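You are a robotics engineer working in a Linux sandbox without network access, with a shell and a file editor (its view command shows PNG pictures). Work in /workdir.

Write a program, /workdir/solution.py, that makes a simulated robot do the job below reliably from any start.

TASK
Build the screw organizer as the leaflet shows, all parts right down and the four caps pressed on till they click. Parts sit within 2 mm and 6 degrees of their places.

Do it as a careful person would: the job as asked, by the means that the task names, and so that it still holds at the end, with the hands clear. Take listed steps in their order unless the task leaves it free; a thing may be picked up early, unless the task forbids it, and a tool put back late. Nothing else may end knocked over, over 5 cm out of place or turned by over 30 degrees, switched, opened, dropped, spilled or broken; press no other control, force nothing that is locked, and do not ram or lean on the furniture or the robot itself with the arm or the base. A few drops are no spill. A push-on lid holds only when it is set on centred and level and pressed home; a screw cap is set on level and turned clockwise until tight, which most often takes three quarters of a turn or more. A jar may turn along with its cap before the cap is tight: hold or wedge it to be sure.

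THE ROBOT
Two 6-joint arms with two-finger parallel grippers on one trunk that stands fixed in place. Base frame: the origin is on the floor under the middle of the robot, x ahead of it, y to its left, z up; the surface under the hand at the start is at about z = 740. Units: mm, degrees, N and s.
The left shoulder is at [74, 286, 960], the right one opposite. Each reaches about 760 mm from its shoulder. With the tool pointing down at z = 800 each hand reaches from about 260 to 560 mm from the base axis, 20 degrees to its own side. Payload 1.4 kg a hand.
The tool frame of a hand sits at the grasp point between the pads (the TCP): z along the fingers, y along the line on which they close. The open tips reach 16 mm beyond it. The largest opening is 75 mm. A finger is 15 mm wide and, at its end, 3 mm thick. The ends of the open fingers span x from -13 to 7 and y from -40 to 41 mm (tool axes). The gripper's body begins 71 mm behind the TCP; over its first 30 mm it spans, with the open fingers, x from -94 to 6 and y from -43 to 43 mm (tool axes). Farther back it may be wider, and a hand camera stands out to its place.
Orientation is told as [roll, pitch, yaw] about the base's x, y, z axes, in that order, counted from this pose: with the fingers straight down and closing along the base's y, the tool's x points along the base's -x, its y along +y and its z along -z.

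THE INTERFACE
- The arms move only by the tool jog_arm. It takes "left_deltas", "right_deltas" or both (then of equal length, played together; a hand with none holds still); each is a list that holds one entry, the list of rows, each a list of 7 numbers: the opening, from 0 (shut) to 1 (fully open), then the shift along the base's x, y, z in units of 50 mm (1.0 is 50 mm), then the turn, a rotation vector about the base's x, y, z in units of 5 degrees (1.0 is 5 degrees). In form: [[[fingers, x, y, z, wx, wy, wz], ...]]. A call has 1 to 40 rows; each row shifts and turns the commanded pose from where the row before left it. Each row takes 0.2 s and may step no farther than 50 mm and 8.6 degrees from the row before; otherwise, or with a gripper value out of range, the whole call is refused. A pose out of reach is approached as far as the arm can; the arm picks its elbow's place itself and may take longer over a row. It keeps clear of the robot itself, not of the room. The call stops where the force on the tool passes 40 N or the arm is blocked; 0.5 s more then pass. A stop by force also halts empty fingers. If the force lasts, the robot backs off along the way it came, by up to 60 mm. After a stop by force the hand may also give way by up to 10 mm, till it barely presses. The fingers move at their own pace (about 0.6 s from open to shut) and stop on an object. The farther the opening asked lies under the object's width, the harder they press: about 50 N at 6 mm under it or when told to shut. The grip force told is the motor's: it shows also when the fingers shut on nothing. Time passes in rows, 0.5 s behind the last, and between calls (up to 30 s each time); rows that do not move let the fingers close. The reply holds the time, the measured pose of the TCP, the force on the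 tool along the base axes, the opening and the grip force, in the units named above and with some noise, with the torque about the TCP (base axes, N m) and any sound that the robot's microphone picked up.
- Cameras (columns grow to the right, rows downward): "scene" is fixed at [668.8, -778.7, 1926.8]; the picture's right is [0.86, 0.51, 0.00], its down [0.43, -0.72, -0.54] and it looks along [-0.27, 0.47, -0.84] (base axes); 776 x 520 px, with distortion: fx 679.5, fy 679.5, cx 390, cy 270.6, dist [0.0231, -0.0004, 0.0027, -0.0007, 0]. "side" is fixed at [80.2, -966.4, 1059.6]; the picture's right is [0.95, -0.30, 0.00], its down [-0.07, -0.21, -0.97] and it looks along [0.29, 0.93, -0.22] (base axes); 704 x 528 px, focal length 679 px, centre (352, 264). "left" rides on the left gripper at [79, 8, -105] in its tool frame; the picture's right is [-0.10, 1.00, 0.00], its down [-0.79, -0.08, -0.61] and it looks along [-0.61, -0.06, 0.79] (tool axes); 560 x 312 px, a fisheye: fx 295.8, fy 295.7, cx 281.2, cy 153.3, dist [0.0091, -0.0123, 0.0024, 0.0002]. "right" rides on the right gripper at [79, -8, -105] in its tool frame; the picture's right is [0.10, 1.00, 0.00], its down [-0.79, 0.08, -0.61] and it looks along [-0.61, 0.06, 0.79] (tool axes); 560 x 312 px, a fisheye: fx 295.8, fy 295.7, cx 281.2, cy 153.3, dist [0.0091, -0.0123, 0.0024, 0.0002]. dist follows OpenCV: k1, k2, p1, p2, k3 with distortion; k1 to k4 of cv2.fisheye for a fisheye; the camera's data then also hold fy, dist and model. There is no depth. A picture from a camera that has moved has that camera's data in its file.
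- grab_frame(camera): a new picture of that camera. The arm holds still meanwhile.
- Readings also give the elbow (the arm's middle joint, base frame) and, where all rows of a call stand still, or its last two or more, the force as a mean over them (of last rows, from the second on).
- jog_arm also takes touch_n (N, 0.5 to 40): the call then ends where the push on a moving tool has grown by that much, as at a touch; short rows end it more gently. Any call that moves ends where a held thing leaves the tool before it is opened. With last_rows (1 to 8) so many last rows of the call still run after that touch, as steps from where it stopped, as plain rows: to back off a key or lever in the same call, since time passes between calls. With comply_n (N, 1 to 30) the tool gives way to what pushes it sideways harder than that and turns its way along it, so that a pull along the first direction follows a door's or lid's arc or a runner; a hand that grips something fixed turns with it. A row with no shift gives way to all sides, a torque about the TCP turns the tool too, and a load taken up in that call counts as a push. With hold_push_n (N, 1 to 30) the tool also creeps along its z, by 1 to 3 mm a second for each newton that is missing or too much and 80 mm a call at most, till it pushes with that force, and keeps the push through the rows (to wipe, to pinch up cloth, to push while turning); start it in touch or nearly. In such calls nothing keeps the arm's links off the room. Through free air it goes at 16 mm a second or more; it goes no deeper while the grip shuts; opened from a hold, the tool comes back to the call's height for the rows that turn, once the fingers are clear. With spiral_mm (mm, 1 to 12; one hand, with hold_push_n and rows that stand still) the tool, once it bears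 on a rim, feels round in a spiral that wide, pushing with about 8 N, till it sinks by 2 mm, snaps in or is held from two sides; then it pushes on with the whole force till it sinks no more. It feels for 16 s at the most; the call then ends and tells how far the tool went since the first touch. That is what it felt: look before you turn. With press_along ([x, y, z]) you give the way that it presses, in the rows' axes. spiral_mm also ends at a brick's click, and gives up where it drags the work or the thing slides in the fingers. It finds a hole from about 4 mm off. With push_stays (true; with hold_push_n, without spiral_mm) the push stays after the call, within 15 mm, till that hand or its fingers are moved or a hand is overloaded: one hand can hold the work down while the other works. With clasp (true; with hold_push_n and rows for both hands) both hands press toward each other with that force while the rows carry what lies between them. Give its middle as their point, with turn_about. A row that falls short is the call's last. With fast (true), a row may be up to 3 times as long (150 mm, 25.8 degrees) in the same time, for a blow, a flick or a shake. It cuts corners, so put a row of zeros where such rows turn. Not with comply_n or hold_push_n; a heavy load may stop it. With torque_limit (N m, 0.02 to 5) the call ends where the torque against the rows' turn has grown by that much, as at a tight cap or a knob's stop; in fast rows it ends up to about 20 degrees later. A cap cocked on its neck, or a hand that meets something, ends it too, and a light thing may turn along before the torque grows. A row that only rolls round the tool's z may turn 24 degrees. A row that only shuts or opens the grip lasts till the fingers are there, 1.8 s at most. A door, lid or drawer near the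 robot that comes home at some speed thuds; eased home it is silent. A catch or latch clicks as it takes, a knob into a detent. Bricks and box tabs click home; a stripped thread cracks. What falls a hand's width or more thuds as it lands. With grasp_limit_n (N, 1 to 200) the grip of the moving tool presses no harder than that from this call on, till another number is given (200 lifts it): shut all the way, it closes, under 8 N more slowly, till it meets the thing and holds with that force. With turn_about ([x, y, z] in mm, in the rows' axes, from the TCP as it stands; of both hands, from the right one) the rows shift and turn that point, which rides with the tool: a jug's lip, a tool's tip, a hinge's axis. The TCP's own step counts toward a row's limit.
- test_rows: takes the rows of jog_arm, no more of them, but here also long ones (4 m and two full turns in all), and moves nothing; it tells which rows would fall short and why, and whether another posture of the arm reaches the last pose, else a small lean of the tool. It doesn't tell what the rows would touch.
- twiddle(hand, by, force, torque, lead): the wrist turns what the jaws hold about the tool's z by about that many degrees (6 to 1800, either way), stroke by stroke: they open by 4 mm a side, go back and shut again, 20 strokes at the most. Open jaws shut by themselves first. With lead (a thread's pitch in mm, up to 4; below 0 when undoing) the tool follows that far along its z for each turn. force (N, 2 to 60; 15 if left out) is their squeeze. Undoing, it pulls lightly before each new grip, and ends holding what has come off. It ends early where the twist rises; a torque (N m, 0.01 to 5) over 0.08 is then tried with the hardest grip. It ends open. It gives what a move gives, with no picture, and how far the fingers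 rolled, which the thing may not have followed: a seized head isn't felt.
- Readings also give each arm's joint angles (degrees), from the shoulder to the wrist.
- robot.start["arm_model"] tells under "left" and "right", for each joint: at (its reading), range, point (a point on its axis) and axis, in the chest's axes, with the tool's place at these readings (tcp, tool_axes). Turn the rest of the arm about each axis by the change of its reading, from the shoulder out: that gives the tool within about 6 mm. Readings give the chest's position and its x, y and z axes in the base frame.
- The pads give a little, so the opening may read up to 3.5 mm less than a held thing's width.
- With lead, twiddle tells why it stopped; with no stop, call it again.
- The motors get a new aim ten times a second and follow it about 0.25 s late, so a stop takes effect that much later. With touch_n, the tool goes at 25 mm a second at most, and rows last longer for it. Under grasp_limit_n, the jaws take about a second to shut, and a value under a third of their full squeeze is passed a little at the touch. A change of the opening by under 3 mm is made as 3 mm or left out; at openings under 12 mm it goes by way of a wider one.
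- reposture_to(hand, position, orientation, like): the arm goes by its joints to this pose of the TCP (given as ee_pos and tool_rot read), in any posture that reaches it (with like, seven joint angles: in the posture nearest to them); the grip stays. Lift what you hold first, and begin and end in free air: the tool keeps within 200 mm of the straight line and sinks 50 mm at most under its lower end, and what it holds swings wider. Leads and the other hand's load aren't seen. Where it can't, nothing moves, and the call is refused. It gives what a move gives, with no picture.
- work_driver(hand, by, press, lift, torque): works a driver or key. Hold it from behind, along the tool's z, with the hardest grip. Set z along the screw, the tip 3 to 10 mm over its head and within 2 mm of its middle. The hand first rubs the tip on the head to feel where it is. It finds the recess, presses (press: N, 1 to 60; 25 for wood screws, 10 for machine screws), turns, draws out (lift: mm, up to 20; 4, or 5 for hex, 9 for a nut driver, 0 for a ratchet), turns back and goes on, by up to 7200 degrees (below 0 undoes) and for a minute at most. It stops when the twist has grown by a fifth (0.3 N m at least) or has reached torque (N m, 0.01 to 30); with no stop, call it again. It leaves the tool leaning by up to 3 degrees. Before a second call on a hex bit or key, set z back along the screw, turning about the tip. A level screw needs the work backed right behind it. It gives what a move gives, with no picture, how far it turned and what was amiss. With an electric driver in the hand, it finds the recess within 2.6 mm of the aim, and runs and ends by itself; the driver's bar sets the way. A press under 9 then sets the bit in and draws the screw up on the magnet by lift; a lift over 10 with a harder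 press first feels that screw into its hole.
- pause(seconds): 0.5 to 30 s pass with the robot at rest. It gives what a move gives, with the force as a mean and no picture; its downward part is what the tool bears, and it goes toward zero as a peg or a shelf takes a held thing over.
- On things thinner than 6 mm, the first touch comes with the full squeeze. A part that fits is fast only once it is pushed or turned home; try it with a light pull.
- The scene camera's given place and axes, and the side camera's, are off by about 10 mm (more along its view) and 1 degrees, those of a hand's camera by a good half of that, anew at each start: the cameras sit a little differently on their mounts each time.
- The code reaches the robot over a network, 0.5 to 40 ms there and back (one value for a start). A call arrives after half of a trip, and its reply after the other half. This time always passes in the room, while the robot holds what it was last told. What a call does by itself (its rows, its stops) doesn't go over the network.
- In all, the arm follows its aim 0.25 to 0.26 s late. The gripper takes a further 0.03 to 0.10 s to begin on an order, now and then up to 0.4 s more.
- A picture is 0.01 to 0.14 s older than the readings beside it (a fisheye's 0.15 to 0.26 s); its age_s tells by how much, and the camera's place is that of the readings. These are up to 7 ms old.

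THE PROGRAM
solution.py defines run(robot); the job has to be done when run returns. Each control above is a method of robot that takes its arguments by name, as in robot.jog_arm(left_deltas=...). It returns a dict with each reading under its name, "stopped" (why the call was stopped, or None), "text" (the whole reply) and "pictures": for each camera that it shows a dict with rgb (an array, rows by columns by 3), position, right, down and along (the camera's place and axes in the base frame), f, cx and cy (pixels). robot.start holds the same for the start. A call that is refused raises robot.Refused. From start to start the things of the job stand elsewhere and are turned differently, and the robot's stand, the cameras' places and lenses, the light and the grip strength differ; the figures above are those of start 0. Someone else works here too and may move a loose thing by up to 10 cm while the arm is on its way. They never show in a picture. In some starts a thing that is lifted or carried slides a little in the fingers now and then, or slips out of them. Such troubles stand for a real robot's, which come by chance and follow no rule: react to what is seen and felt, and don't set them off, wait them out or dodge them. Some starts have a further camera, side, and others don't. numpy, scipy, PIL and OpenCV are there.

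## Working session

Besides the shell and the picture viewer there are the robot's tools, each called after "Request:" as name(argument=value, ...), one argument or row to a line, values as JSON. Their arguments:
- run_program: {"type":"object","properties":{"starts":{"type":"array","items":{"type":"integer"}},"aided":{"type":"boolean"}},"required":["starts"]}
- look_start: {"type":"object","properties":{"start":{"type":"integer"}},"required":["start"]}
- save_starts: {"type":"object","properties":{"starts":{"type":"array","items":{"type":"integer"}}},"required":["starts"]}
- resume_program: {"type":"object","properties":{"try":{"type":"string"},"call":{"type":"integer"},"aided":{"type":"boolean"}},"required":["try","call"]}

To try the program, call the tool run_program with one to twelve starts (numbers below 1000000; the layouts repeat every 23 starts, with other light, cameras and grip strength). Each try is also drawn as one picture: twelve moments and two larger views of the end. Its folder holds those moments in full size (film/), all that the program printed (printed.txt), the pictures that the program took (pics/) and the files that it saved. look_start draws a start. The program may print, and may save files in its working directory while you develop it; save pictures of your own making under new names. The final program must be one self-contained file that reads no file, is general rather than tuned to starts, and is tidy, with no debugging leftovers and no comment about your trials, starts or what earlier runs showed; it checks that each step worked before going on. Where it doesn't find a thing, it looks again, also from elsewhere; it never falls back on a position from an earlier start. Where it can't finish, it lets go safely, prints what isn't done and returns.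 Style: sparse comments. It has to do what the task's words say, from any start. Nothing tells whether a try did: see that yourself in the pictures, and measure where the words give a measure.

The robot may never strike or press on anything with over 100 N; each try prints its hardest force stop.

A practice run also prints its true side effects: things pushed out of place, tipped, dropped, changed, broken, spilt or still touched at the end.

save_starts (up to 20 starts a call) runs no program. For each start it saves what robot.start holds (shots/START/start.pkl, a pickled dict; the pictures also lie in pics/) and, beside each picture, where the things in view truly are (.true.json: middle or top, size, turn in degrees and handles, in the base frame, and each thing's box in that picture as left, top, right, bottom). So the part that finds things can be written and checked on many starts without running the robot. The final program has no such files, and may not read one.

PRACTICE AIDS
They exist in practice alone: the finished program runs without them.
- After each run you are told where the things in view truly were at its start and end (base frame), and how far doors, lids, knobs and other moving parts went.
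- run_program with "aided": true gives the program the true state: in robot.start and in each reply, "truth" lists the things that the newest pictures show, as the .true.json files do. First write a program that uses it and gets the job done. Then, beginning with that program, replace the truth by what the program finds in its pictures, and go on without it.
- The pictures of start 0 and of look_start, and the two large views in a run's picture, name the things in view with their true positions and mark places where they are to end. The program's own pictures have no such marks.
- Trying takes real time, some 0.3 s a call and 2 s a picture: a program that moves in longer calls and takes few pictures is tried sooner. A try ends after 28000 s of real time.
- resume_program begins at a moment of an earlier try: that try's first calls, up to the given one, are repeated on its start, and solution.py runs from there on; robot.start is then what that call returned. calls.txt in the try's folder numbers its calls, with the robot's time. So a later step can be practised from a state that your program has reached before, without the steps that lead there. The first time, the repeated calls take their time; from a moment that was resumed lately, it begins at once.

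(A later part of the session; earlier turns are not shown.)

```bash
cd /workdir && cat src/h_plan.py src/j_look.py
```

```text
# ---------------------------------------------------------------- choosing grasps

NEVER = 1000.0
SPREAD, TIP = 16, 16
HANDOVER_COST, EARLY, RACK_LEAN = 7, 42, 8

Hold = collections.namedtuple('Hold', 'arm G width')
Start = collections.namedtuple('Start', 'arm G widths cost poses onward')


def opened(width, lean=0):
    return np.minimum(width + SPREAD + 1.6 * abs(lean), FULL_OPEN)


def leaned(kind, T, degrees):
    """A part's pose as the pads may set it askew: a standing panel leans over its lower edge, a lying post swings round."""
    if kind is POST:
        return nudge(T, np.r_[0, 0, 0, degrees * DEG * Z])
    foot = shift(Z, kind.solid.low[2] * np.sign(T[2, 2]))
    return T @ foot @ turn(X, degrees) @ inv(foot)


def hand_costs(arm, tools, widths, openings, room, lift):
    """What it costs an arm to come to each tool pose from above, to shut on a width and to leave by a lift.

    Where that can't be done, the cost is NEVER and the more the farther it is from possible.
    """
    cost = np.full(len(tools), 2 * NEVER)
    i = np.flatnonzero((abs(tools[:, 2, 1]) < 0.42) & (tools[:, 2, 2] < 0.05) & (tools[:, 2, 3] > 5))
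    if not len(i):
        return cost
    q, raised = arm.model.rough(tools[i]), arm.model.rough(shift(Z, lift) @ tools[i], LEAST_BEND)
    free = np.minimum(arm.chain.room(q), arm.chain.room(raised))
    usable = np.flatnonzero((free > 2) & (abs(q - raised).max(1) < 60 * DEG))
    for k in batches(usable, 150):
        T = tools[i[k]]
        fingers, hand, limbs = arm.points(q[k], openings[i[k]])
        fingers = np.concatenate([fingers, move(T, finger_points(widths[i[k]]))], 1)
        tight, loose = room.above(fingers, 2), room.above(fingers, 5)
        body = np.min([room.above(hand, 5), room.above(limbs, 18) - 10, move(inv(arm.model.stand), hand)[..., 0].min(1) - SHOULDER_X], 0)
        drawn_in = norm(arm.model.tool(raised[k])[:, :3, 3] - lift * Z - T[:, :3, 3])
        stretch = (np.maximum(45 - (q[k, 2] - KINK) / DEG, 0) / 13) ** 2 + 0.3 * np.maximum(drawn_in - 2, 0)
        price = (8 / free[k] + stretch + 1.5 * np.exp(-np.maximum(tight, 0) / 2) + 0.6 * np.exp(-np.maximum(loose, 0) / 3)
                 + 2 * np.exp(-np.maximum(body, 0) / 5) + np.exp(-np.maximum(room.above(hand, 18), 0) / 10)
                 + 0.8 * (1 + T[:, 2, 2]) + 12 * T[:, 2, 1] ** 2)
        lack = np.maximum(0.5 - tight, 3 - body)
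        cost[i[k]] = np.where(lack < 0, price, NEVER + lack)
    return cost


class Reach:
    """What each grasp costs one arm with the part at T, or in whichever stance suits that grasp best.

    A stance is a height and a lean, for parts that the arm does not get to otherwise.
    """

    def __init__(self, arm, kind, T, room, top, stances, G, widths):
        costs, poses, least, widths = [], [], 2 * NEVER, np.tile(widths, len(kind.twins))
        for height, lean in stances:
            extra = 0.5 * abs(lean) + 2.5 * max(abs(lean) - RACK_LEAN, 0) * (kind is not POST) + 3 * (height > 0)
            poses.append(leaned(kind, shift(Z, height) @ T, lean) @ kind.twins)
            costs.append(np.full((len(kind.twins), len(G)), 2 * NEVER))
            if extra < least - 0.5:
                costs[-1].flat = extra + hand_costs(arm, products(poses[-1], G), widths, opened(widths, lean), room, top - height)
                least = min(least, costs[-1].min() + 1)
        best = np.concatenate(costs).argmin(0)
        self.cost, self.poses = np.concatenate(costs).min(0), np.concatenate(poses)[best]
        self.stances, self.twins = np.array(stances)[best // len(kind.twins)], kind.twins[best % len(kind.twins)]


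def leans(height, *degrees):
    return [(height, s * d) for d in degrees for s in SIGNS[not d:]]


def hand_points(width, step):
    """Points on a hand whose fingers are anywhere between holding a width and letting it go."""
    return np.vstack([FINGER[s].skin(step) + s * w / 2 * Y for s in SIGNS for w in (width, opened(width))]
                     + [PALM.skin(3 * step)])


def room_for_both(A, a_widths, B, b_widths):
    """Millimetres between two hands that hold one part by the grasps A and B, as either comes and goes."""
    gaps, offsets = np.full(len(A), 12.0), inv(A) @ B
    for a, b in set(zip(a_widths, b_widths)):
        tree, i = cKDTree(hand_points(a, 2.5)), np.flatnonzero((a_widths == a) & (b_widths == b))
        for step, own, other in [(16, 0, 0), (5, 0, 0)] + [(7, *pair) for d in (12, 28) for pair in ((0, d), (d, 0))]:
            i, points = i[gaps[i] > 2], hand_points(b, step)
            for k in batches(i, 100):
                moved = move(shift(Z, own) @ offsets[k] @ shift(Z, -other), points)
                gaps[k] = np.minimum(gaps[k], tree.query(moved, distance_upper_bound=12)[0].min(1))
    return gaps


class Planner:
    """Which part goes to which site, by which hands and grasps."""

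    def __init__(self, scene, mover):
        self.scene, self.mover = scene, mover

    @staticmethod
    def pick(arm, part, room, *grasps):
        stances = leans(0, 0)
        if part.kind.stock and abs(part.T[2, 2]) > 0.8:
            stances += leans(0, 2, 4, 6, RACK_LEAN, 11, 14)
        elif part.kind is POST and abs(part.T[2, 2]) < 0.3:
            stances += leans(0, 8, 16, 24, 32, 40)
        return Reach(arm, part.kind, part.T, room, 20, stances, *(grasps or part.kind.grasps[:2]))

    def picks(self, part, room):
        return {arm: self.pick(arm, part, room) for arm in self.scene.arms}

    def enrich(self, part):
        """Breeds new grasps from the best of the usual ones, for a part that those hardly get to."""
        kind, room = part.kind, self.mover.room(part)
        if kind.stock and abs(part.T[2, 2]) > 0.95 or cheapest(self.picks(part, room)) < 2.5:
            return
        for arm in self.scene.arms:
            G, widths, weak = kind.grasps
            cost = self.pick(arm, part, room, G, widths).cost + weak
            for step in (8, 6, 5, 4, 3, 2, 1.5, 1):
                k = np.argsort(cost)[:30]
                if cost[k[0]] > 1.5 * NEVER:
                    break
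                noise = RANDOM.normal(size=(16 * len(k), 3)) * np.repeat([0] + [step] * 15, len(k))[:, None]
                k = np.tile(k, 16)
                G, widths, weak = brood = kind.graded(G[k] @ pose(noise * [1, 0, 1], noise * Y * DEG), widths[k])
                cost = self.pick(arm, part, room, G, widths).cost + weak
                k = RANDOM.permutation(np.flatnonzero(cost < min(cost.min() + 2, NEVER)))[:20]
                kind.grasps = [np.concatenate([old, new[k]]) for old, new in zip(kind.grasps, brood)]

    @staticmethod
    def place(arm, kind, site, room, *grasps):
        stances = leans(0, 0, 2, 4)[:3 if kind is LONG_DIVIDER else 5 if kind.stock else 1]
        if kind in WALLS and on_base(site):
            stances += leans(EARLY, 0, 3, 5, 7, 9)
        return Reach(arm, kind, site, room, kind.rims_at(site)[0] + 8, stances, *(grasps or kind.grasps[:2]))

    def places(self, kind, site, room):
        return {arm: self.place(arm, kind, site, room) for arm in self.scene.arms}

    @staticmethod
    def _estimate(kind, picks, places):
        weak = kind.grasps[2]
        direct = min((picks[arm].cost + places[arm].cost + weak).min() for arm in picks)
        relayed = min((picks[a].cost + weak).min() + (places[b].cost + weak).min() + HANDOVER_COST * (1 + (a is b))
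                      for a in picks for b in places)
        return min(direct, relayed, 100.0)

    def jobs(self, kind, parts, sites):
        """Pairs of part and site, the one to do first at the front."""
        now, bare = [self.picks(part, self.mover.room(part)) for part in parts], self.mover.room(*parts)
        later = [picks if cheapest(picks) < 6 else self.picks(part, bare) for part, picks in zip(parts, now)]
        places = [self.places(kind, site, bare) for site in sites]
        cost, waiting = (np.array([[self._estimate(kind, a, b) for b in places] for a in picks]) for picks in (later, now))
        cost, blocked, guessed = cost + 0.2 * RANDOM.random(cost.shape), waiting - cost, cost > HANDOVER_COST
        while True:
            pairs = list(zip(*linear_sum_assignment(cost)))
            unsure = [pair for pair in pairs if guessed[pair]]
            if not unsure or cost.size == 1:
                break
            for i, j in unsure:
                cost[i, j], guessed[i, j] = min(self._best_way(kind, starts_of(kind, later[i], places[j]), places[j])[0], 100), False
        pairs.sort(key=lambda p: blocked[p] + 3 * parts[p[0]].fails - 15 * on_base(parts[p[0]].T) - np.sign(sites[p[1]][0, 3]))
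        note('costs', kind.name, cost.round(1).tolist(), np.array(pairs).tolist())
        return [(parts[i], sites[j]) for i, j in pairs]

    def holds(self, part, site):
        """The holds by which a part gets to a site, one after the other, with its pose for the first."""
        kind, room = part.kind, self.mover.room(part)
        places = self.places(kind, site, room)
        if part.held:
            arm, = (arm for arm in self.scene.arms if arm.part is part)
            grasp = inv(squared(arm.grip, arm.planned))[None], np.array([arm.width])
            starts = [Start(arm, *grasp, np.zeros(1), part.T[None],
                            self.place(arm, kind, site, room, *grasp).cost - 5 + 8 * arm.misses)]
        else:
            starts = starts_of(kind, self.picks(part, room), places, 0.5 * part.fails)
        cost, holds, T = self._best_way(kind, starts, places)
        if cost > NEVER / 2:
            raise Trouble(f'no grasp takes the {kind.name} to its place')
        note('holds', kind.name, '%.1f' % cost, [(h.arm.hand, h.G[:3, 3].round().tolist(), h.G[:3, 2].round(2).tolist()) for h in holds])
        return holds, T

    def _best_way(self, kind, starts, places):
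        options = []
        for start in starts:
            k = np.argmin(start.cost + start.onward)
            options.append((start.cost[k] + start.onward[k], [Hold(start.arm, start.G[k], start.widths[k])], start.poses[k]))
        for count, start in itertools.product((2, 3, 4), starts):
            arms = ([start.arm, start.arm.other] * 2)[:count]
            least = start.cost.min() + (places[arms[-1]].cost + kind.grasps[2]).min() + HANDOVER_COST * (count - 1)
            if least < min(min(option[0] for option in options), NEVER / 2):
                options += self._relay(kind, arms, start, places[arms[-1]].cost)
        return min(options, key=lambda option: option[0])

    def _relay(self, kind, arms, start, end_costs, n=2500):
        """A chain of holds by the given arms, grown from random grasps one hand-over at a time."""
        def draw(costs):
            odds = np.exp(-(costs - costs.min()) / 1.5)
            return RANDOM.choice(len(costs), n, p=odds / odds.sum())

        G, widths, weak = kind.grasps
        chain, cost, poses = [(start.G, start.widths)], start.cost, start.poses
        for prices in [weak] * (len(arms) - 2) + [weak + end_costs]:
            i, k = draw(cost), draw(prices)
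            chain, poses = [(grasps[i], sizes[i]) for grasps, sizes in chain], poses[i]
            chain.append((kind.twins[RANDOM.integers(len(kind.twins), size=n)] @ G[k], widths[k]))
            gaps = room_for_both(*chain[-2], *chain[-1])
            cost = cost[i] + prices[k] + HANDOVER_COST + np.where(gaps > 3, 8 / gaps.clip(1), NEVER)
        for i in np.argsort(cost)[:40]:
            holds = [Hold(arm, grasps[i], sizes[i]) for arm, (grasps, sizes) in zip(arms, chain)]
            if cost[i] < NEVER and all(self.meetings(kind, *pair, 1) for pair in zip(holds, holds[1:])):
                return [(cost[i], holds, poses[i])]
        return []

    def meetings(self, kind, giver, taker, count, n=4000):
        """Poses in the air in which one hand can pass a part to the other, the best first."""
        spots = move(inv(self.scene.kit), RANDOM.uniform((300, -130, 870), (500, 130, 1080), (n, 3)))
        T = pose(spots, Rotation.from_quat(RANDOM.normal(size=(n, 4))).as_rotvec())
        ends = [(hold, back) for back in (0, BACK_OFF) for hold in (giver, taker)]
        for hold, back in ends:
            T = T[hold.arm.chain.room(hold.arm.model.rough(T @ hold.G @ shift(Z, -back))) > 5]
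            if not len(T):
                return []
        q = [hold.arm.model.rough(T @ hold.G @ shift(Z, -back)) for hold, back in ends]
        free = np.min([hold.arm.chain.room(angles) for (hold, _), angles in zip(ends, q)], 0)
        cost = 15 / free + T[:, 2, 3] / 150 + sum((T @ hold.G @ hold.arm.model.mount())[:, 2, 2] for hold in (giver, taker))
        found, room = [], self.mover.room()
        for k in np.argsort(cost)[:40]:
            clouds = [hold.arm.points(angles[k], opened(hold.width)) for (hold, _), angles in zip(ends, q)]
            points = np.vstack([np.vstack(cloud) for cloud in clouds] + [move(T[k], kind.solid.skin(8))])
            if (room.above(points, 18) > 20 and move(self.scene.kit, np.vstack([c[1] for c in clouds]))[:, 0].min() > SHOULDER_X + 5
                    and min(distance(clouds[a][2][None], np.vstack(clouds[1 - a]))[0] for a in (0, 1)) > LIMBS_APART
                    and distance(clouds[0][1][None], clouds[1][1])[0] > 20):
                found.append(T[k])
                if len(found) == count:
                    break
        return found

    def poke(self, part, spot, depth):
        """An arm and a tool pose that set the shut fingertips on a spot on top of a part, which may sink by a depth."""
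        ways = unit(grid(*[np.linspace(-0.9, 0.9, 13)] * 2, [-1]))
        tools = products(frame(Y, ways, spot - (TIP - 1) * ways), turn(Z, np.arange(0, 360, 30)))
        across = abs(tools[:, :3, 1] @ part.T[:3, 1]) * bool(part.kind.stock)
        options, shut = [], np.zeros(len(tools))
        for arm in self.scene.arms:
            cost = hand_costs(arm, shift(Z, -depth) @ tools, shut, shut, self.mover.room(part), depth + 20)
            cost += 2 * across + 6 * (1 + tools[:, 2, 2])
            options.append((cost.min(), arm, tools[cost.argmin()]))
        cost, arm, tool = min(options, key=lambda option: option[0])
        if cost > NEVER / 2:
            raise Trouble(f'no finger gets to the top of the {part.kind.name}')
        return arm, tool

    def resting_place(self, arm, n=1500):
        """A tool pose that sets the part in the hand onto a free, low spot."""
        part, room, widths = arm.part, self.mover.room(), np.full(n, arm.width)
        T = turn(Z, RANDOM.uniform(0, 360, n)) @ levelled(part.T, 90)
        T[:, :2, 3] = RANDOM.uniform((-180, -400), (150, 400), (n, 2))
        T[:, 2, 3] -= room.above(move(T, part.solid.skin(8)), 18)
        tools = T @ inv(arm.grip)
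        return tools[np.argmin(hand_costs(arm, tools, widths, opened(widths), room, 20) + T[:, 2, 3] / 2)]

    def stray_cap(self, haul):
        """A cap that lies in the way of hauling the kit, or is within easy reach now, but not once the organizer stands."""
        built = KIT + [Body(kind.solid, site) for kind in ORDER for site in kind.sites]
        for cap in self.scene.loose:
            if cap.kind is CAP and cap.fails < 3 and apart(cap.T, np.array(CAP.stores))[0].min() > 8:
                later = cheapest(self.picks(cap, self.mover.room_of(built)))
                in_the_way = haul and on_table(cap) and -135 - haul < cap.T[0, 3] < 0
                if (later > 6 or in_the_way) and cheapest(self.picks(cap, self.mover.room(cap))) < (20 if in_the_way else min(later - 2, 20)):
                    return cap

    def free_store(self, part):
        """The hole or rack slot that is best to put a part in for later."""
        kind, room, skin = part.kind, self.mover.room(part), part.solid.skin(4)
        upper = skin[skin[:, 2] > kind.solid.low[2] + kind.rims_at(kind.stores[0])[0] - 0.1]
        return min(kind.stores, key=lambda store: cheapest(self.places(kind, store, room))
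                   - NEVER * min(room.above(move(store, upper), 2) + 1, 0))

    def haul_grip(self):
        """An arm and a tool pose with a fingertip in each of the base's grooves, or None if there is none in easy reach."""
        side, y, tilt = grid(SIGNS, np.arange(-60, 61, 15), np.arange(-30, 31, 10)).T
        tools = frame(np.outer(side, X), turn(X, tilt)[:, :3, :3] @ -Z, np.outer(y, Y))
        tools[:, 2, 3] = GROOVE_Z - lowest(FINGER[1], tools)
        width, askew = np.full(len(tools), 2 * GROOVE_X), (y / 40) ** 2 + (tilt / 20) ** 2
        options = [(cost, arm, tool) for arm in self.scene.arms for cost, tool in
                   zip(askew + hand_costs(arm, shift(Z, 10) @ tools, width, width, self.mover.room(), 30), tools)]
        cost, arm, tool = min(options, key=lambda option: option[0])
        note('  haul grip', cost, arm.hand, tool[:3, 3], tool[:3, 2], arm.model.rough(tool) / DEG)
        return (arm, tool) if cost < 12 else None


def starts_of(kind, picks, places, chance=0):
    """The grasps by which each arm may pick a part, with their costs and those of going on to its site."""
    G, widths, weak = kind.grasps
    return [Start(arm, G, widths, reach.cost + weak + chance * RANDOM.random(len(G)), reach.poses, places[arm].cost)
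            for arm, reach in picks.items()]


def cheapest(reaches):
    return min(reach.cost.min() for reach in reaches.values())


# ---------------------------------------------------------------- looking round

class Looker:
    """Takes the hand cameras to where they see what is not yet known well enough."""

    SPOTS = grid(np.arange(-190, 191, 31.6), np.arange(-420, 421, 30), [25])

    def __init__(self, scene, mover):
        self.scene, self.mover = scene, mover

    def _clear(self, arm, cameras, points):
        """For each camera pose, how well it shows each point: 0 if out of view or behind the hand."""
        lens = arm.lens
        pixels = grid(*[np.arange(4, n, 8) for n in lens.size[::-1]])[:, ::-1]
        lens.T = shift(Z, 1000) @ arm.model.mount()
        mask = Hits(gripper(shift(Z, 1000), arm.opening, FINGER_SEEN), lens.eye, lens.rays(pixels)).body < 0
        mask = cv2.erode(np.float32(mask).reshape(-1, len(range(4, lens.size[0], 8))), np.ones((3, 3)))
        pixels = lens.project(points, cameras)
        sharp = np.minimum(300 / norm(points - cameras[:, None, :3, 3]), 1.1) ** 2
        return sample(mask, pixels / 8 - 0.5) * lens.shows(pixels, 15) * sharp

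    def _shown(self, arm, cameras):
        shown = self._clear(arm, cameras, self.SPOTS)
        for row, eye in zip(shown, cameras[:, :3, 3]):
            row *= Hits(self.scene.bodies(), eye, unit(self.SPOTS - eye)).depth > norm(self.SPOTS - eye) - 15
        return shown

    def sweep(self, arm, need, count):
        """Pictures that cover the arm's side of the table; need tells how much each spot still wants one."""
        views, own = [], np.clip(self.SPOTS[:, 1] * arm.side / 100 + 0.8, 0.1, 1)
        for _ in range(count):
            want = need * own
            options = [self.mover.vantages(arm, self.SPOTS[k], (230, 400), (40, 90), lambda q, cameras: RANDOM.random(len(q)), 10)
                       for k in RANDOM.choice(len(want), 5, p=want ** 2 / (want @ want))]
            q, cameras = (np.concatenate(column) for column in zip(*options))
            if not len(q):
                continue
            shown = self._shown(arm, cameras)
            kit = self._clear(arm, cameras, grid((-100, 0, 100), np.arange(-350, 351, 70), [20])).sum(1)
            k = np.argmax(shown @ want * np.minimum(kit / 8, 1) / (4 + norm(q - arm.q)))
            self.mover.go(arm, q[k])
            view, = self.scene.shoot(arm)
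            note('sweep', arm.hand, q[k] / DEG, 'err', (arm.q - q[k]) / DEG, 'q %.2f n %d' % (view.fit.quality, view.fit.count), view.placed)
            if view.placed:
                views.append(view)
                need *= 1 - 0.6 * shown[k]
                arm.asked = 0
        return views

    def find_missing(self, count=4):
        """Sweeps the table, most of all beside the kit, until every part is found."""
        scene, views, need = self.scene, [], np.where(abs(self.SPOTS[:, 0]) > 115, 1, 0.6)
        for _ in range(4):
            for arm in scene.arms:
                if arm.part is None:
                    views += self.sweep(arm, need, count)
                    self.mover.park(arm)
            views += scene.shoot(*scene.mounts)
            for material in (WALNUT, CHERRY, PINE):
                missing = [part for part in scene.parts if part.T is None and part.kind.material == material]
                if missing:
                    search(scene, views, missing, self.mover.room())
            for part in scene.parts:
                if part.T is not None and not part.certain:
                    self.inspect(part)
            if all(part.T is not None for part in scene.parts):
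                return
            count = 2

    def close_up(self, part, earlier):
        """A picture of a part from nearby and from a new side, by whichever free hand gets the better one."""
        spot, options = move(part.T, part.solid.centre), []
        points = move(part.T, part.solid.patches(30)[0])
        sides = unit(np.array([view.eye for view in earlier if view.fisheye] + [spot + Z]) - spot)

        def cost(q, cameras):
            to = cameras[:, :3, 3] - spot
            return norm(to) / 120 + 2 * (unit(to) @ sides.T).max(1) ** 3

        for arm in self.scene.arms:
            if arm.part is None:
                q, cameras = self.mover.vantages(arm, spot, (170 + part.solid.radius / 2, 380), (25, 75), cost, 25,
                                                 self.mover.cloud(arm.other, parked(arm.other)))
                for posture, price, eye in zip(q, cost(q, cameras), cameras[:, :3, 3]):
                    hits = Hits(self.scene.bodies(part), eye, unit(points - eye))
                    options.append((price + 4 * np.mean(hits.depth < norm(points - eye) - 2), arm, posture))
        if not options:
            return []
        _, arm, posture = min(options, key=lambda option: option[0])
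        self.mover.go(arm, posture)
        return [view for view in self.scene.shoot(arm) if view.placed]

    def inspect(self, part):
        """Looks closer until it is clear how a part lies; forgets it if it is not there."""
        fresh = []
        for _ in range(4):
            fresh += self.close_up(part, fresh + part.views[:1])
            if not fresh:
                continue
            views, kind = seeing(fresh + part.views, part.kind, part.T), part.kind
            others = self.scene.bodies(*[p for p in self.scene.parts if not (p.certain or p.held) or p is part])
            evidence = Evidence(views, others, kind.material)
            T, _ = climb(lambda poses: evidence.over(kind.solid, poses), guesses(kind, part.T[:3, 3], 8), 4, 12)
            fit = max((identify(kind, U, views, others, self.mover.room(part)) for U in (part.T, T)), key=lambda fit: fit.score)
            part.settle(fit, views)
            note('inspect', kind.name, fit.T[:3, 3], 'q %.2f n %d lead %.0f' % (fit.quality, fit.count, fit.lead))
            if part.certain:
                return
        if not fresh or fit.quality < (0.4 if part.kind.stock else max(0.6 - 0.07 * part.fails, 0.4)):
            part.T = None
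            part.fails += 1
```

```bash
cd /workdir && cat src/e_scene.py; cat dev/haul.py; cat dev/full.py
```

```text
# ---------------------------------------------------------------- what is where

def match_kit(view, bodies, yaws, reach):
    """Slides a drawing of the kit over the picture as laid onto the table. Gives the score and the kit's offset."""
    step, weights, start = 5, np.array([3, 2, 0.6]), view.T
    sizes = np.array([135, 435])
    best = -1, np.eye(4)
    for yaw in yaws:
        view.T = turn(Z, -yaw) @ start
        xs, ys = (np.arange(-n, n + 1, step) for n in sizes)
        material = Hits(bodies, view.eye, unit(grid(xs, ys, [20]) - view.eye)).material
        drawing = np.float32(LIT[np.where(material == UNKNOWN, TABLE, material)] * weights).reshape(len(xs), -1, 3)
        xs, ys = (np.arange(-n, n + 1, step) for n in sizes + reach)
        pixels = view.project(grid(xs, ys, [20]))
        seen = view.shows(pixels) & (Hits(view.blockers, view.eye, unit(grid(xs, ys, [20]) - view.eye)).body < 0)
        laid = np.clip(view.tint(pixels), -1.2, 1.2) * weights
        laid, seen = np.float32(laid * seen[:, None]).reshape(len(xs), -1, 3), np.float32(seen).reshape(len(xs), -1)

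        def total(a, b):
            return cv2.matchTemplate(a, np.ascontiguousarray(b), cv2.TM_CCORR)

        ones = np.ones(drawing.shape[:2], np.float32)
        n = total(seen, ones) + 1
        a = np.stack([total(np.ascontiguousarray(laid[..., c]), ones) for c in range(3)], -1)
        b = np.stack([total(seen, drawing[..., c]) for c in range(3)], -1)
        score = (total(laid, drawing) - (a * b).sum(-1) / n) / np.sqrt(
            (total((laid ** 2).sum(-1), ones) - (a * a).sum(-1) / n + 50)
            * (total(seen, (drawing ** 2).sum(-1)) - (b * b).sum(-1) / n + 50))
        i, j = np.unravel_index(score.argmax(), score.shape)
        if score[i, j] > best[0]:
            best = score[i, j], turn(Z, yaw) @ pose([i * step - reach, j * step - reach, 0])
    view.T = start
    return best


class Trouble(Exception):
    """A step did not work."""


class Stopped(Trouble):
    """The robot cut a move short."""


class Scene:
    """The arms, the parts and the cameras, all placed in the kit's frame."""

    def __init__(self, robot):
        self.robot = robot
        self.arms = [Arm(robot, hand) for hand in ('left', 'right')]
        self.arms[0].other, self.arms[1].other = self.arms[::-1]
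        self.parts = [Part(kind, T) for kind in ORDER for T in kind.stock or [None] * len(kind.sites)]
        self.mounts, self.placed_at, self.slid = {}, {}, np.eye(4)

    @property
    def kit(self):
        """The kit's pose in the robot's base frame."""
        return inv(self.arms[0].model.stand)

    @property
    def clicks(self):
        return sum(arm.clicks for arm in self.arms)

    @property
    def done(self):
        return sum(part.home for part in self.parts)

    @property
    def loose(self):
        return [p for p in self.parts if p.T is not None and p.site is None and not p.held]

    def bodies(self, *but):
        return KIT + [p for p in self.parts if p.T is not None and p not in but]

    def _landmarks(self):
        """What a camera is placed by, and what may hide it."""
        loose = [p for p in self.parts if p.T is not None and not (p.home or p.kind.stock and p.certain and not p.fails)]
        return self.bodies(*loose), loose

    def _grab(self, name):
        view = View(self.robot.grab_frame(camera=name)['pictures'][name])
        view.name = name
        return view

    def _put(self, view, T):
        view.T = T
        view.blockers = self.arms[0].bodies() + self.arms[1].bodies()

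    def find_kit(self):
        """Finds the kit in the fixed cameras' pictures, and those cameras by the kit."""
        marks, _ = self._landmarks()
        for name in ('scene', 'side'):
            if name not in self.robot.start['pictures'] or name in self.mounts:
                continue
            view = self._grab(name)
            kit = self.arms[0].model.kit
            self._put(view, inv(kit) @ view.told)
            score, offset = match_kit(view, marks, range(-30, 31, 5), 80 if self.mounts else 350)
            view.T = inv(offset) @ view.T
            view.tune(marks)
            L = lever(np.zeros(3), view.eye)
            cov = L @ spread(6, (1, 1, 2.5)) @ L.T + spread((10, 10, 15), 0.05)
            if fit_camera(view, view.T, cov, marks, [], (14, 6, 3, 2), 600).quality > 0.42 and score > 0.4:
                if not self.mounts:
                    self.arms[0].model.kit = self.arms[1].model.kit = kit @ offset
                self.mounts[name] = view.T
        return bool(self.mounts)

    def follow_kit(self):
        """Looks whether the kit has slid on the table, and if so tells all places anew."""
        (name, mount), (marks, loose) = next(iter(self.mounts.items())), self._landmarks()
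        view, = self.shoot(name)
        L, ends = lever(np.zeros(3), view.eye), grid(span(115), span(415), [0])
        cov = L @ spread((4, 4, 0.05), (0.01, 0.01, 0.6)) @ L.T + spread(0.01, 0.001)
        fit = fit_camera(view, mount, cov, marks, loose, (6, 3, 2))
        if fit.quality < 0.55:
            view.T = mount
            start = inv(match_kit(view, marks, range(-15, 16, 3), 110)[1]) @ mount
            fit = max(fit, fit_camera(view, start, cov * 2, marks, loose, (10, 5, 3, 2), 300), key=lambda fit: fit.score)
        d = gap(mount @ inv(fit.T), np.eye(4)) * [1, 1, 0, 0, 0, 1]
        offset = pose(d[:3], d[3:])
        note('kit', d / np.repeat([1, DEG], 3), 'q %.2f n %d' % (fit.quality, fit.count))
        if fit.quality > 0.42 and norm(move(offset, ends) - ends).max() > 2:
            note('KIT SLID')
            self.mounts = {name: inv(offset) @ T for name, T in self.mounts.items()}
            self.slid, self.placed_at = self.slid @ offset, {}
            for part in self.parts:
                if part.T is not None and on_table(part):
                    part.T, part.views = inv(offset) @ part.T, []
            for arm in self.arms:
                arm.model.slide(offset)
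                arm.take(arm.read)

    def shoot(self, *cameras):
        """New pictures from hands or named fixed cameras, each with its camera placed."""
        views = [self._grab(getattr(camera, 'hand', camera)) for camera in cameras]
        for camera, view in zip(cameras, views):
            if isinstance(camera, Arm):
                self._place(camera, view)
            else:
                self._put(view, self.mounts[camera])
                view.tune(self.bodies())
        return views

    def _place(self, arm, view):
        model, (marks, loose) = arm.model, self._landmarks()
        moved = abs(arm.read - self.placed_at.get(arm, np.inf)).max() > 0.01 * DEG
        view.T = arm.tool @ model.mount()
        if moved and arm.part is None:
            self._fit_fingers(arm, view)
        T, cov, J = model.predict(lambda x: model.links(arm.q, x)[3] @ model.mount(x))
        self._put(view, T)
        view.tune(marks + loose)
        doubt = view.doubt(cov)
        starts = [(T, doubt)]
        if doubt > 10:
            starts += [(inv(match_kit(view, marks, range(-6, 7, 3), 60)[1]) @ T, 8), (T, doubt / 2)]
        view.fit = max((fit_camera(view, T, cov, marks, loose, *stages_for(pixels), start) for start, pixels in starts),
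                       key=lambda fit: fit.score)
        view.placed = view.fit.quality > 0.45 and view.fit.count > 20 * min(doubt, 10)
        if view.placed:
            view.T, view.cov = view.fit.T, view.fit.cov
            if moved:
                model.update(T, cov, J, view.fit)
            note('    cam', arm.hand, gap(view.T, T) / np.repeat([1, DEG], 3), 'q %.2f n %d' % (view.fit.quality, view.fit.count))
            self.placed_at[arm] = arm.read
            arm.take(arm.read)
            view.tune(marks + loose)
        else:
            note('    cam LOST', arm.hand, 'q %.2f n %d' % (view.fit.quality, view.fit.count))
            view.T, view.cov = T, cov

    def _fit_fingers(self, arm, view):
        """Refines the camera's place on the hand by the fingers' outline."""
        T, cov, J = arm.model.predict(lambda x: view.T @ inv(arm.model.mount(x)))
        doubt = np.sqrt(np.trace(cov[:3, :3])) * 1.5
        if doubt > 0.6 and abs(arm.opening - arm.asked) < 2:
            cov = cov + spread(0.5, 0.3)
            fit = fit_bodies(lambda T: gripper(T, min(arm.asked, 74.4), FINGER_SEEN)[:2], T, cov, [view], self.bodies(),
                             *stages_for(doubt + 1))
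            if fit.quality > 0.5:
                arm.model.update(T, cov, J, fit)
def run(robot):
    robot=Logged(robot); b=Builder(robot); sc=b.scene
    try:
        sc.find_kit(); need=np.ones(len(b.looker.SPOTS))
        sc.parts=[p for p in sc.parts if p.T is not None]
        arm,tool=b.planner.haul_grip()
        b.looker.sweep(arm,need*(norm(b.looker.SPOTS[:,:2])<130),2)
        note('kit at',sc.kit[:3,3])
        b.handler.haul(arm,tool,43); sc.follow_kit(); sc.shoot(arm); note('slid',gap(sc.slid,np.eye(4))/np.repeat([1,DEG],3)); b.mover.park(arm)
    except Exception:
        import traceback; note(traceback.format_exc())
import os, traceback
def save_state(b, robot, name):
    sc=b.scene
    def site(s,kind):
        return None if s is None else [k for k,t in enumerate(kind.sites+kind.stores) if t is s][0]
    st=dict(parts=[(p.T,site(p.site,p.kind),p.held,p.fails,p.certain,p.home,p.clicks_before) for p in sc.parts],mounts=sc.mounts,slid=sc.slid,start=robot.start,
            job=None if b.part is None else (sc.parts.index(b.part),site(b.site,b.part.kind)),
            arms=[(dict(x=a.model.x,P=a.model.P,kit=a.model.kit),{k:v for k,v in vars(a).items() if k not in('robot','chain','lens','model','part','other')},
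                   None if a.part is None else sc.parts.index(a.part)) for a in sc.arms], n=robot.n,more=(b.hauls,b.done_before))
    pickle.dump(st,open(name,'wb'))
def load_state(b, st):
    sc=b.scene; sc.mounts=st['mounts']; sc.slid=st['slid']; b.hauls,b.done_before=st.get('more',(0,0))
    for p,(T,k,p.held,p.fails,p.certain,p.home,p.clicks_before) in zip(sc.parts,st['parts']):
        p.T=T; p.site=None if k is None else (p.kind.sites+p.kind.stores)[k]
    if st['job']: b.part=sc.parts[st['job'][0]]; b.site=(b.part.kind.sites+b.part.kind.stores)[st['job'][1]]
    for a,(m,d,k) in zip(sc.arms,st['arms']):
        vars(a.model).update(m); vars(a).update(d); a.part=None if k is None else sc.parts[k]
def run(robot):
    robot=Logged(robot); st=None
    if RESUME:
        st=pickle.load(open(RESUME,'rb')); robot.start=st['start']; robot.n=st['n']
    b=Builder(robot); t0=_time.time(); robot.deadline=t0+60*MINUTES
    seq=PLANS.get(int(os.getcwd().split('start')[-1].split('_')[0])) if 'start' in os.getcwd() else globals().get('SEQ')
    if seq:
        full=b.open_sites; seq=[(ORDER['plxwsc'.index(g[0])],[int(c) for c in g[1:]]) for g in seq.split()]
        def staged(kind):
            for k,idx in seq:
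                left=[s for s in full(k) if any(s is k.sites[i] for i in idx)]
                if left: return left if k is kind else []
            return []
        b.open_sites=staged
    def mark(word):
        save_state(b,robot,'state%d.pkl'%robot.n)
        note('===',word,sum(p.home for p in b.scene.parts),'call',robot.n,'t',getattr(robot,'t',0),'real %.0f cpu %.0f'%(_time.time()-t0,_time.process_time()))
    step=b.step
    def logged_step():
        mark('step'); return step()
    b.step=logged_step
    try:
        if st: load_state(b,st)
        b.build(); b.withdraw()
    except TimeUp: note('time is up')
    except Exception: note(traceback.format_exc()); print(traceback.format_exc()[-300:])
    finally:
        mark('end'); print('home',sum(p.home for p in b.scene.parts)); robot.dump()
```

```bash
cd /workdir; cat t90.py; ls runs | tail -5; ls | head -150 | tr '\n' ' '
```

```text
from t38 import *
for s in (1,4,7,22,2,3,21):
    sc=world(s); mv=Mover(sc); pl=Planner(sc,mv)
    for p,site in zip([p for p in sc.parts if p.kind is POST],POST.sites): p.T=p.site=site; p.home=True
    print(s,kitc(s)); pl.haul_grip()
sol017.py
sol018.py
sol019.py
sol020.py
sol021.py
NOTES.md build.py crops.py dev dev.txt dev0.py ds.py ds014.pkl ds015.pkl ds017.pkl e1.py e10.py e11.py e12.py e13.py e14.py e15.py e2.py e3.py e4.py e5.py e6.py e7.py e8.py e9.py edit.py env.py exp1.py exp1fits.pkl fits.pkl jj.py kitpar.py lint.py mem.txt mounts.pkl old par.pkl pics pics.py rec.py rp.py runs seg.py shots solution.py src st.py start0 strip.py summ.py t1.py t10.py t11.py t12.py t13.py t14.py t15.py t16.py t17.py t18.py t2.py t20.py t21.py t22.py t23.py t24.py t25.py t26.py t27.py t28.py t29.py t3.py t30.py t31.py t32.py t33.py t34.py t35.py t36.py t37.py t38.py t39.py t4.py t40.py t41.py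 t41_0.txt t41_1.txt t41_2.txt t41_3.txt t41_a.txt t41_b.txt t41a.txt t41b.txt t42.py t43.py t44.py t45.py t46.py t47.py t48.py t49.py t5.py t50.py t51.py t52.py t53.py t54.py t55.py t56.py t57.py t58.py t59.py t6.py t60.py t61.py t62.py t63.py t64.py t65.py t66.py t7.py t70.py t71.py t72.py t73.npy t73.py t74.py t75.npy t75.py t76.py t8.py t80.py t81.py t82.py t83.py t84.py t85.py t85.txt t86.py t87.py t88.py t89.py t9.py t90.py t91.py t_rect.py tools.py v 
```

```bash
cd /workdir && cat t38.py t41.py; tail -50 t41_*.txt | cut -c1-220 | head -120; cat summ.py; ls runs/021_start122; cat runs/021_start122/printed.txt | tail -20
```

```text
from env import *
def world(s):
    sc=Scene(Fake(load(s))); K=kitT(s)
    for a in sc.arms: a.model.kit=K; a.model.x[0]=0
    t=truth(s); posts=[p for p in sc.parts if p.kind is POST]; caps=[p for p in sc.parts if p.kind is CAP]
    for o in t:
        c=np.array(o['centre'])-K[:3,3]; yaw=o['yaw']
        if 'corner post' in o['name']:
            p=posts.pop(); p.T=pose(c)@turn(Z,yaw)@(np.eye(4) if c[2]>30 else turn(X,90*(1 if c[1]%2<1 else -1))@turn(Z,90*RANDOM.integers(4))); p.info=o
        if 'cap' in o['name']:
            p=caps.pop(); p.info=o
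            p.T=pose(c)@turn(Z,yaw)@turn(Y,o['tilt'])@shift(Z,3)
            p.T=shift(Z,max(0,-lowest(CAP.solid,p.T)))@p.T
    sc.parts=[p for p in sc.parts if p.T is not None]
    return sc
if __name__=='__main__':
  for s in (map(int,sys.argv[1:]) if sys.argv[1:] else range(23)):
    sc=world(s); mv=Mover(sc); out=[]; t0=time.time()
    for kind in ORDER:
        parts=[p for p in sc.parts if p.kind is kind]; gc=kind.grasps[2]
        pick={(a,p):Reach(a,kind,p.T,mv.room(p),20,7).cost for a in sc.arms for p in parts}
        place={(a,k):Reach(a,kind,S,mv.room(*parts),kind.entry+8,4).cost for a in sc.arms for k,S in enumerate(kind.sites)}
        D=np.array([[min((pick[a,p]+place[a,k]+gc).min() for a in sc.arms) for k in range(len(kind.sites))] for p in parts])
        best=min(itertools.permutations(range(len(kind.sites)),len(parts)),key=lambda pm:sum(min(D[i,k],50) for i,k in enumerate(pm)))
        txt=''
        for i,k in enumerate(best):
            p=parts[i]; f=lambda tab,x:''.join(a.hand[0] for a in sc.arms if tab[a,x].min()<NEVER) or '-'
            txt+=' %.1f'%D[i,k] if D[i,k]<NEVER else ' [%s>%s %s]'%(f(pick,p),f(place,k),getattr(p,'info',{}).get('tilt',''))
        for i,k in enumerate(best): parts[i].T=kind.sites[k]
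        out.append(txt)
    print(s,kitc(s).astype(int),' |'.join(out),flush=True)
from t38 import *
G0=[k.grasps for k in ORDER]
for s in (map(int,sys.argv[1:]) if sys.argv[1:] else range(23)):
    for k,g in zip(ORDER,G0): k.grasps=g
    sc=world(s); b=Builder(Fake(load(s))); b.scene=sc; mv=b.mover=Mover(sc); pl=b.planner=Planner(sc,mv); t0=time.time(); out=''; last=None
    log=[]; note=lambda *a:log.append(a)
    import __main__,env; env.note=note
    def haul(arm,tool,mm):
        global out
        b.hauls+=1; offset=shift(X,-(mm-6)); sc.slid=sc.slid@offset; out+=' HAUL%d'%mm
        for p in sc.parts:
            if on_table(p): p.T=inv(offset)@p.T
        for a in sc.arms: a.model.slide(offset)
    b.haul=haul
    for p in sc.loose: pl.enrich(p)
    while True:
        try: job=b.next_job()
        except Trouble as e: out+=' ?'; break
        if job is None: break
        part,site=job; out+=' |'*(part.kind is not last); last=part.kind
        try:
            holds,T=pl.holds(part,site); out+=' '+''.join(h.arm.hand[0] for h in holds)+'%.0f'%float(log[-1][2])
            lean=apart(inv(part.T)@T,part.kind.twins)[1].min(); out+='/%d'%round(lean)*bool(lean>1)
            q=holds[0].arm.model.rough(T@holds[0].G); bend=(q[2]-KINK)/DEG; out+='b%d'%bend*bool(bend<30)
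        except Trouble as e: out+=' X%s'%part.T[:2,3].round()
        part.T=site
        if not on_base(site): out+='H'
        else: part.site=site; part.home=True
    print(s,out,'%.0fs'%(time.time()-t0),flush=True)
import sys,re,glob
for d in sorted(glob.glob('runs/%s*'%sys.argv[1])):
    L=open(d+'/dev.txt').read().split('\n'); print('##',d)
    steps=[]; cur=None
    for l in L:
        if l.startswith('==='): cur=[l]; steps.append(cur)
        elif cur: cur.append(l)
    for st in steps:
        h=st[0].split(); txt='\n'.join(st)
        kind=re.findall(r'^holds (\D+)[-\d.]+ (.*)',txt,re.M)
        arms=''.join(a[0] for a in re.findall(r"'(left|right)'",kind[0][1])) if kind else ''
        dips=' '.join('%s:%s'%(r,s) for r,s in re.findall(r'DIP \D+(\d) \d felt \S+ seen (\S+)',txt))
        pr=' '.join('%s>%s%s'%(f,s,'!' if c=='True' else '') for f,s,c in re.findall(r'PRESS (\d+) felt \S+ seen (\S+) \[.*\] (\w+)',txt))
        fin=' '.join(re.findall(r'FINAL \[(.*)\]',txt)); fin=' '.join('%.1f'%float(x) for x in fin.split())
        tr='; '.join(re.findall(r'TROUBLE (.*)',txt)+re.findall(r'^\S*(?:Error|Trouble).*',txt,re.M))
        short=len(sys.argv)>2 and not tr and dips.count(':')<5 and h[1]!='end'
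        if not short: print(h[2],'c'+h[4],'t%.0f'%float(h[6]),'r'+h[8],(kind[0][0].strip() if kind else ''),arms,'T%d'%txt.count('  trim'),'D',dips,'P',pr,'F',fin,tr[:150])
calls.pkl
calls.txt
dev.txt
film
film.png
pics
printed.txt
solution.py
state1025.pkl
state1061.pkl
state1092.pkl
state111.pkl
state1126.pkl
state1129.pkl
state187.pkl
state263.pkl
state322.pkl
state379.pkl
state38.pkl
state434.pkl
state437.pkl
state474.pkl
state494.pkl
state544.pkl
state592.pkl
state642.pkl
state681.pkl
state744.pkl
state875.pkl
state929.pkl
state990.pkl
Trying again: the right arm was stopped: stopped in row 4 (right hand): the arm was blocked; the commanded pose is now the measured one
Trying again: the right arm was stopped: stopped in row 3 (right hand): the held thing left the tool; the commanded pose is now the measured one
Trying again: the kit is not where it was
Trying again: the kit is not where it was
home 16tail: option used in invalid context -- 5
```

```bash
cd /workdir && python summ.py 021 short | cut -c1-260 | head -150
```

```text
## runs/021_start116
4 c247 t354 r1399   T0 D  P  F  the left arm was stopped: stopped in row 4 (left hand): the arm was blocked; the commanded pose is now the measured one; the left arm was held up; the
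4 c412 t779 r2967   T0 D  P  F  
## runs/021_start117
12 c620 t834 r3292 cap r T2 D  P  F  the cap is not seen in the hand
11 c644 t877 r3417 cap r T2 D  P  F  the cap is not seen in the hand
14 c738 t1035 r3911 cap r T3 D  P  F  no way to a place where the hands can meet
14 c765 t1091 r4064 cap lr T0 D  P  F  no way to a place where the hands can meet
16 c840 t1208 r4379   T0 D  P  F  
## runs/021_start118
2 c135 t212 r986 corner post rl T0 D  P  F  the right arm was stopped: stopped in row 7 (right hand): the held thing left the tool; the commanded pose is now the measured one
8 c454 t672 r2454 long wall l T32 D 0:10.1 P  F  the long wall is held up
6 c545 t783 r3000 long wall l T12 D  P  F  the long wall is held up
6 c589 t853 r3235 long wall lr T3 D  P  F  the long wall has slid in the hand
16 c1005 t1414 r5097   T0 D  P  F  
## runs/021_start119
9 c539 t776 r2871 long wall l T7 D  P  F  the long wall has slid in the hand
15 c819 t1169 r4208 cap r T1 D  P  F  the cap is not seen in the hand
14 c841 t1211 r4293 cap r T1 D  P  F  the cap is not seen in the hand
14 c857 t1242 r4363 cap r T2 D 0:2.2 P  F  the right arm was stopped: stopped in row 5 (right hand): the arm was blocked; the commanded pose is now the measured one
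15 c880 t1276 r4463 cap r T0 D  P  F  the cap is not seen in the hand
14 c887 t1288 r4528   T0 D  P  F  the right arm was stopped: stopped in row 6 (right hand): the held thing left the tool; the commanded pose is now the measured one; the left arm was h
14 c980 t1570 r5098   T0 D  P  F  the corner post is not in its place
14 c1073 t1946 r5895   T0 D  P  F  no corner post is found
14 c1138 t2237 r6603   T0 D  P  F  
## runs/021_start122
4 c379 t616 r2242   T4 D  P  F  the right arm was stopped: stopped in row 4 (right hand): the arm was blocked; the commanded pose is now the measured one
4 c434 t698 r2661 long divider r T0 D  P  F  the right arm was stopped: stopped in row 3 (right hand): the held thing left the tool; the commanded pose is now the measured one
5 c474 t760 r2900 long divider r T1 D  P  F  the kit is not where it was
8 c642 t971 r3645 long wall lr T6 D  P  F  the kit is not where it was
9 c744 t1124 r4174 long wall r T39 D 0:6.5 1:-1.4 1:-2.0 1:-1.4 1:-2.2 1:3.4 P 4>-1.2 F 0.2 0.9 0.1 0.1 0.3 -0.1 
16 c1129 t1623 r5637   T0 D  P  F  
## runs/021_start125
0 c28 t82 r406 cap rlr T1 D  P  F  no way to a place where the hands can meet
0 c40 t114 r495 cap rlr T0 D  P  F  no way to a place where the hands can meet
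0 c43 t120 r525 cap rlr T0 D  P  F  no way to a place where the hands can meet
1 c138 t275 r1027 corner post r T3 D  P  F  the corner post is not seen in the hand
4 c302 t495 r1713   T0 D  P  F  the right arm was stopped: stopped in row 4 (right hand): the arm was blocked; the commanded pose is now the measured one
5 c413 t655 r2529 long divider r T2 D  P  F  the kit is not where it was
16 c1007 t1438 r5164   T0 D  P  F  
## runs/021_start127
9 c588 t801 r3125 long wall l T23 D 0:4.5 1:1.9 1:1.5 1:2.1 1:2.0 1:1.9 1:1.9 1:6.5 P 4>-1.0 F -0.8 -1.1 -0.1 0.2 -1.0 0.1 
10 c704 t921 r3689 short wall l T0 D  P  F  the short wall has slid in the hand
16 c962 t1280 r4780   T0 D  P  F  
## runs/021_start130
0 c56 t180 r723 cap rl T1 D  P  F  no way to a place where the hands can meet
4 c359 t700 r2334   T2 D  P  F  the left arm was stopped: stopped in row 4 (left hand): the arm was blocked; the commanded pose is now the measured one; the left arm was stopped: sto
4 c398 t771 r2658 long divider r T28 D 0:-2.2 0:-1.8 0:-2.3 0:-2.1 0:-2.4 0:-2.2 0:-2.9 0:-2.6 0:-3.0 0:-2.8 0:-2.4 0:-2.3 P  F  the long divider does not go in
4 c507 t893 r3261 long divider r T54 D 0:-1.5 0:-1.0 0:-2.1 0:-1.6 0:-1.9 0:-1.9 0:-2.4 0:-2.2 0:-5.7 0:-2.7 0:-4.0 0:-2.8 P  F  the long divider does not go in
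4 c645 t1007 r3918 long divider rl T105 D 0:-9.1 0:-11.8 0:-5.7 0:-6.3 0:-5.7 0:-7.0 0:-7.1 0:-9.3 0:-5.2 0:-5.8 0:-5.0 0:-5.4 P  F  the long divider does not go in
4 c870 t1214 r4886 long divider l T126 D 0:-8.4 0:-8.6 0:-5.6 0:-6.8 0:-5.9 0:-6.6 0:-9.3 0:-12.5 0:-10.5 0:-14.2 0:-5.9 0:-7.6 P  F  the long divider does not go in
4 c1117 t1415 r5918 long divider lr T66 D 0:-2.0 0:-1.7 0:-2.6 0:-2.4 0:-2.5 0:-2.0 0:-2.7 0:-1.9 P  F  
4 c1266 t1561 r6610   T0 D  P  F  
## runs/021_start132
0 c25 t38 r377   T0 D  P  F  no grasp takes the corner post to its place
1 c76 t190 r859 corner post lr T3 D  P  F  no way to a place where the hands can meet
3 c187 t398 r1601   T0 D  P  F  no grasp takes the corner post to its place
3 c189 t398 r1633   T0 D  P  F  no grasp takes the corner post to its place
3 c191 t398 r1686   T0 D  P  F  no grasp takes the corner post to its place
3 c193 t398 r1743   T0 D  P  F  no grasp takes the corner post to its place
3 c195 t398 r1798   T0 D  P  F  no grasp takes the corner post to its place
3 c197 t398 r1850   T0 D  P  F  no grasp takes the corner post to its place
3 c199 t398 r1903   T0 D  P  F  no grasp takes the corner post to its place
3 c201 t398 r1952   T0 D  P  F  no grasp takes the corner post to its place
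3 c203 t398 r2004   T0 D  P  F  no grasp takes the corner post to its place
3 c205 t398 r2052   T0 D  P  F  no grasp takes the corner post to its place
3 c208 t611 r2084   T0 D  P  F  
## runs/021_start134
4 c243 t402 r1509   T0 D  P  F  the left arm was stopped: stopped in row 4 (left hand): the arm was blocked; the commanded pose is now the measured one; the left arm was held up; the
4 c408 t838 r2748 long divider r T4 D 0:4.1 P 4>-13.3 F  the long divider is not in its place
4 c564 t1269 r3766 long divider r T9 D 0:2.3 P  F  the long divider is not seen in the hand; the left arm was held up
4 c747 t1822 r5204 long divider r T10 D 0:9.6 P 4>-14.6 F  the long divider is not in its place
4 c866 t2123 r5891   T0 D  P  F  no long divider is found
4 c867 t2123 r5954   T0 D  P  F  
## runs/021_start135
4 c267 t422 r1575   T3 D  P  F  the right arm was stopped: stopped in row 4 (right hand): the arm was blocked; the commanded pose is now the measured one; the right arm was stopped: 
4 c340 t543 r2217 long divider r T21 D  P  F  the long divider is not seen in the hand
4 c404 t650 r2601 long divider r T0 D  P  F  the long divider has slid in the hand
4 c412 t671 r2672 long divider r T96 D 0:-8.8 0:-8.7 0:-8.4 0:-8.5 0:-8.7 0:-8.7 0:-7.0 0:-7.3 0:-6.7 0:-6.9 0:-6.7 0:-7.1 P  F  the long divider does not go in
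4 c661 t886 r4068 long divider r T104 D 0:-7.5 0:-7.5 0:-7.4 0:-7.4 0:-7.5 0:-7.6 0:-6.4 0:-6.5 0:-6.5 0:-6.5 0:-6.4 0:-6.5 P  F  the long divider does not go in
4 c886 t1085 r5145 long divider rlr T55 D 0:-7.4 0:-7.4 0:-7.3 0:-7.3 0:-7.6 0:-7.6 0:-5.6 0:-5.5 0:-5.5 0:-5.6 0:-5.7 0:-5.6 P  F  the long divider does not go in
4 c1064 t1296 r6035 long divider r T66 D 0:-6.7 0:-6.6 0:-6.9 0:-7.0 0:-6.6 0:-6.7 P  F  
4 c1190 t1406 r6609   T0 D  P  F  
## runs/021_start137
1 c71 t173 r758 corner post lrl T2 D  P  F  no way to a place where the hands can meet
3 c195 t391 r1544 corner post lr T5 D  P  F  the fingers did not close on the corner post
4 c304 t564 r2039   T3 D  P  F  the right arm was stopped: stopped in row 4 (right hand): the arm was blocked; the commanded pose is now the measured one
4 c328 t598 r2201   T1 D  P  F  the right arm was stopped: stopped in row 4 (right hand): the arm was blocked; the commanded pose is now the measured one
8 c574 t898 r3422 long wall lr T73 D 0:3.3 1:-3.6 1:-2.9 1:-3.1 1:-2.4 1:-1.8 1:-1.5 1:-0.5 1:-0.3 1:-1.6 1:-1.5 1:-0.6 1:-0.5 P  F  the long wall does not go in
6 c768 t1124 r4387 long wall r T103 D 0:4.5 1:1.7 1:1.7 1:-2.2 1:-2.2 1:-1.9 1:-2.0 1:-3.2 1:-3.6 1:-1.0 1:-1.2 1:-1.0 1:-0.6 P  F  the long wall does not go in
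12 c1286 t1705 r6601   T0 D  P  F  
```

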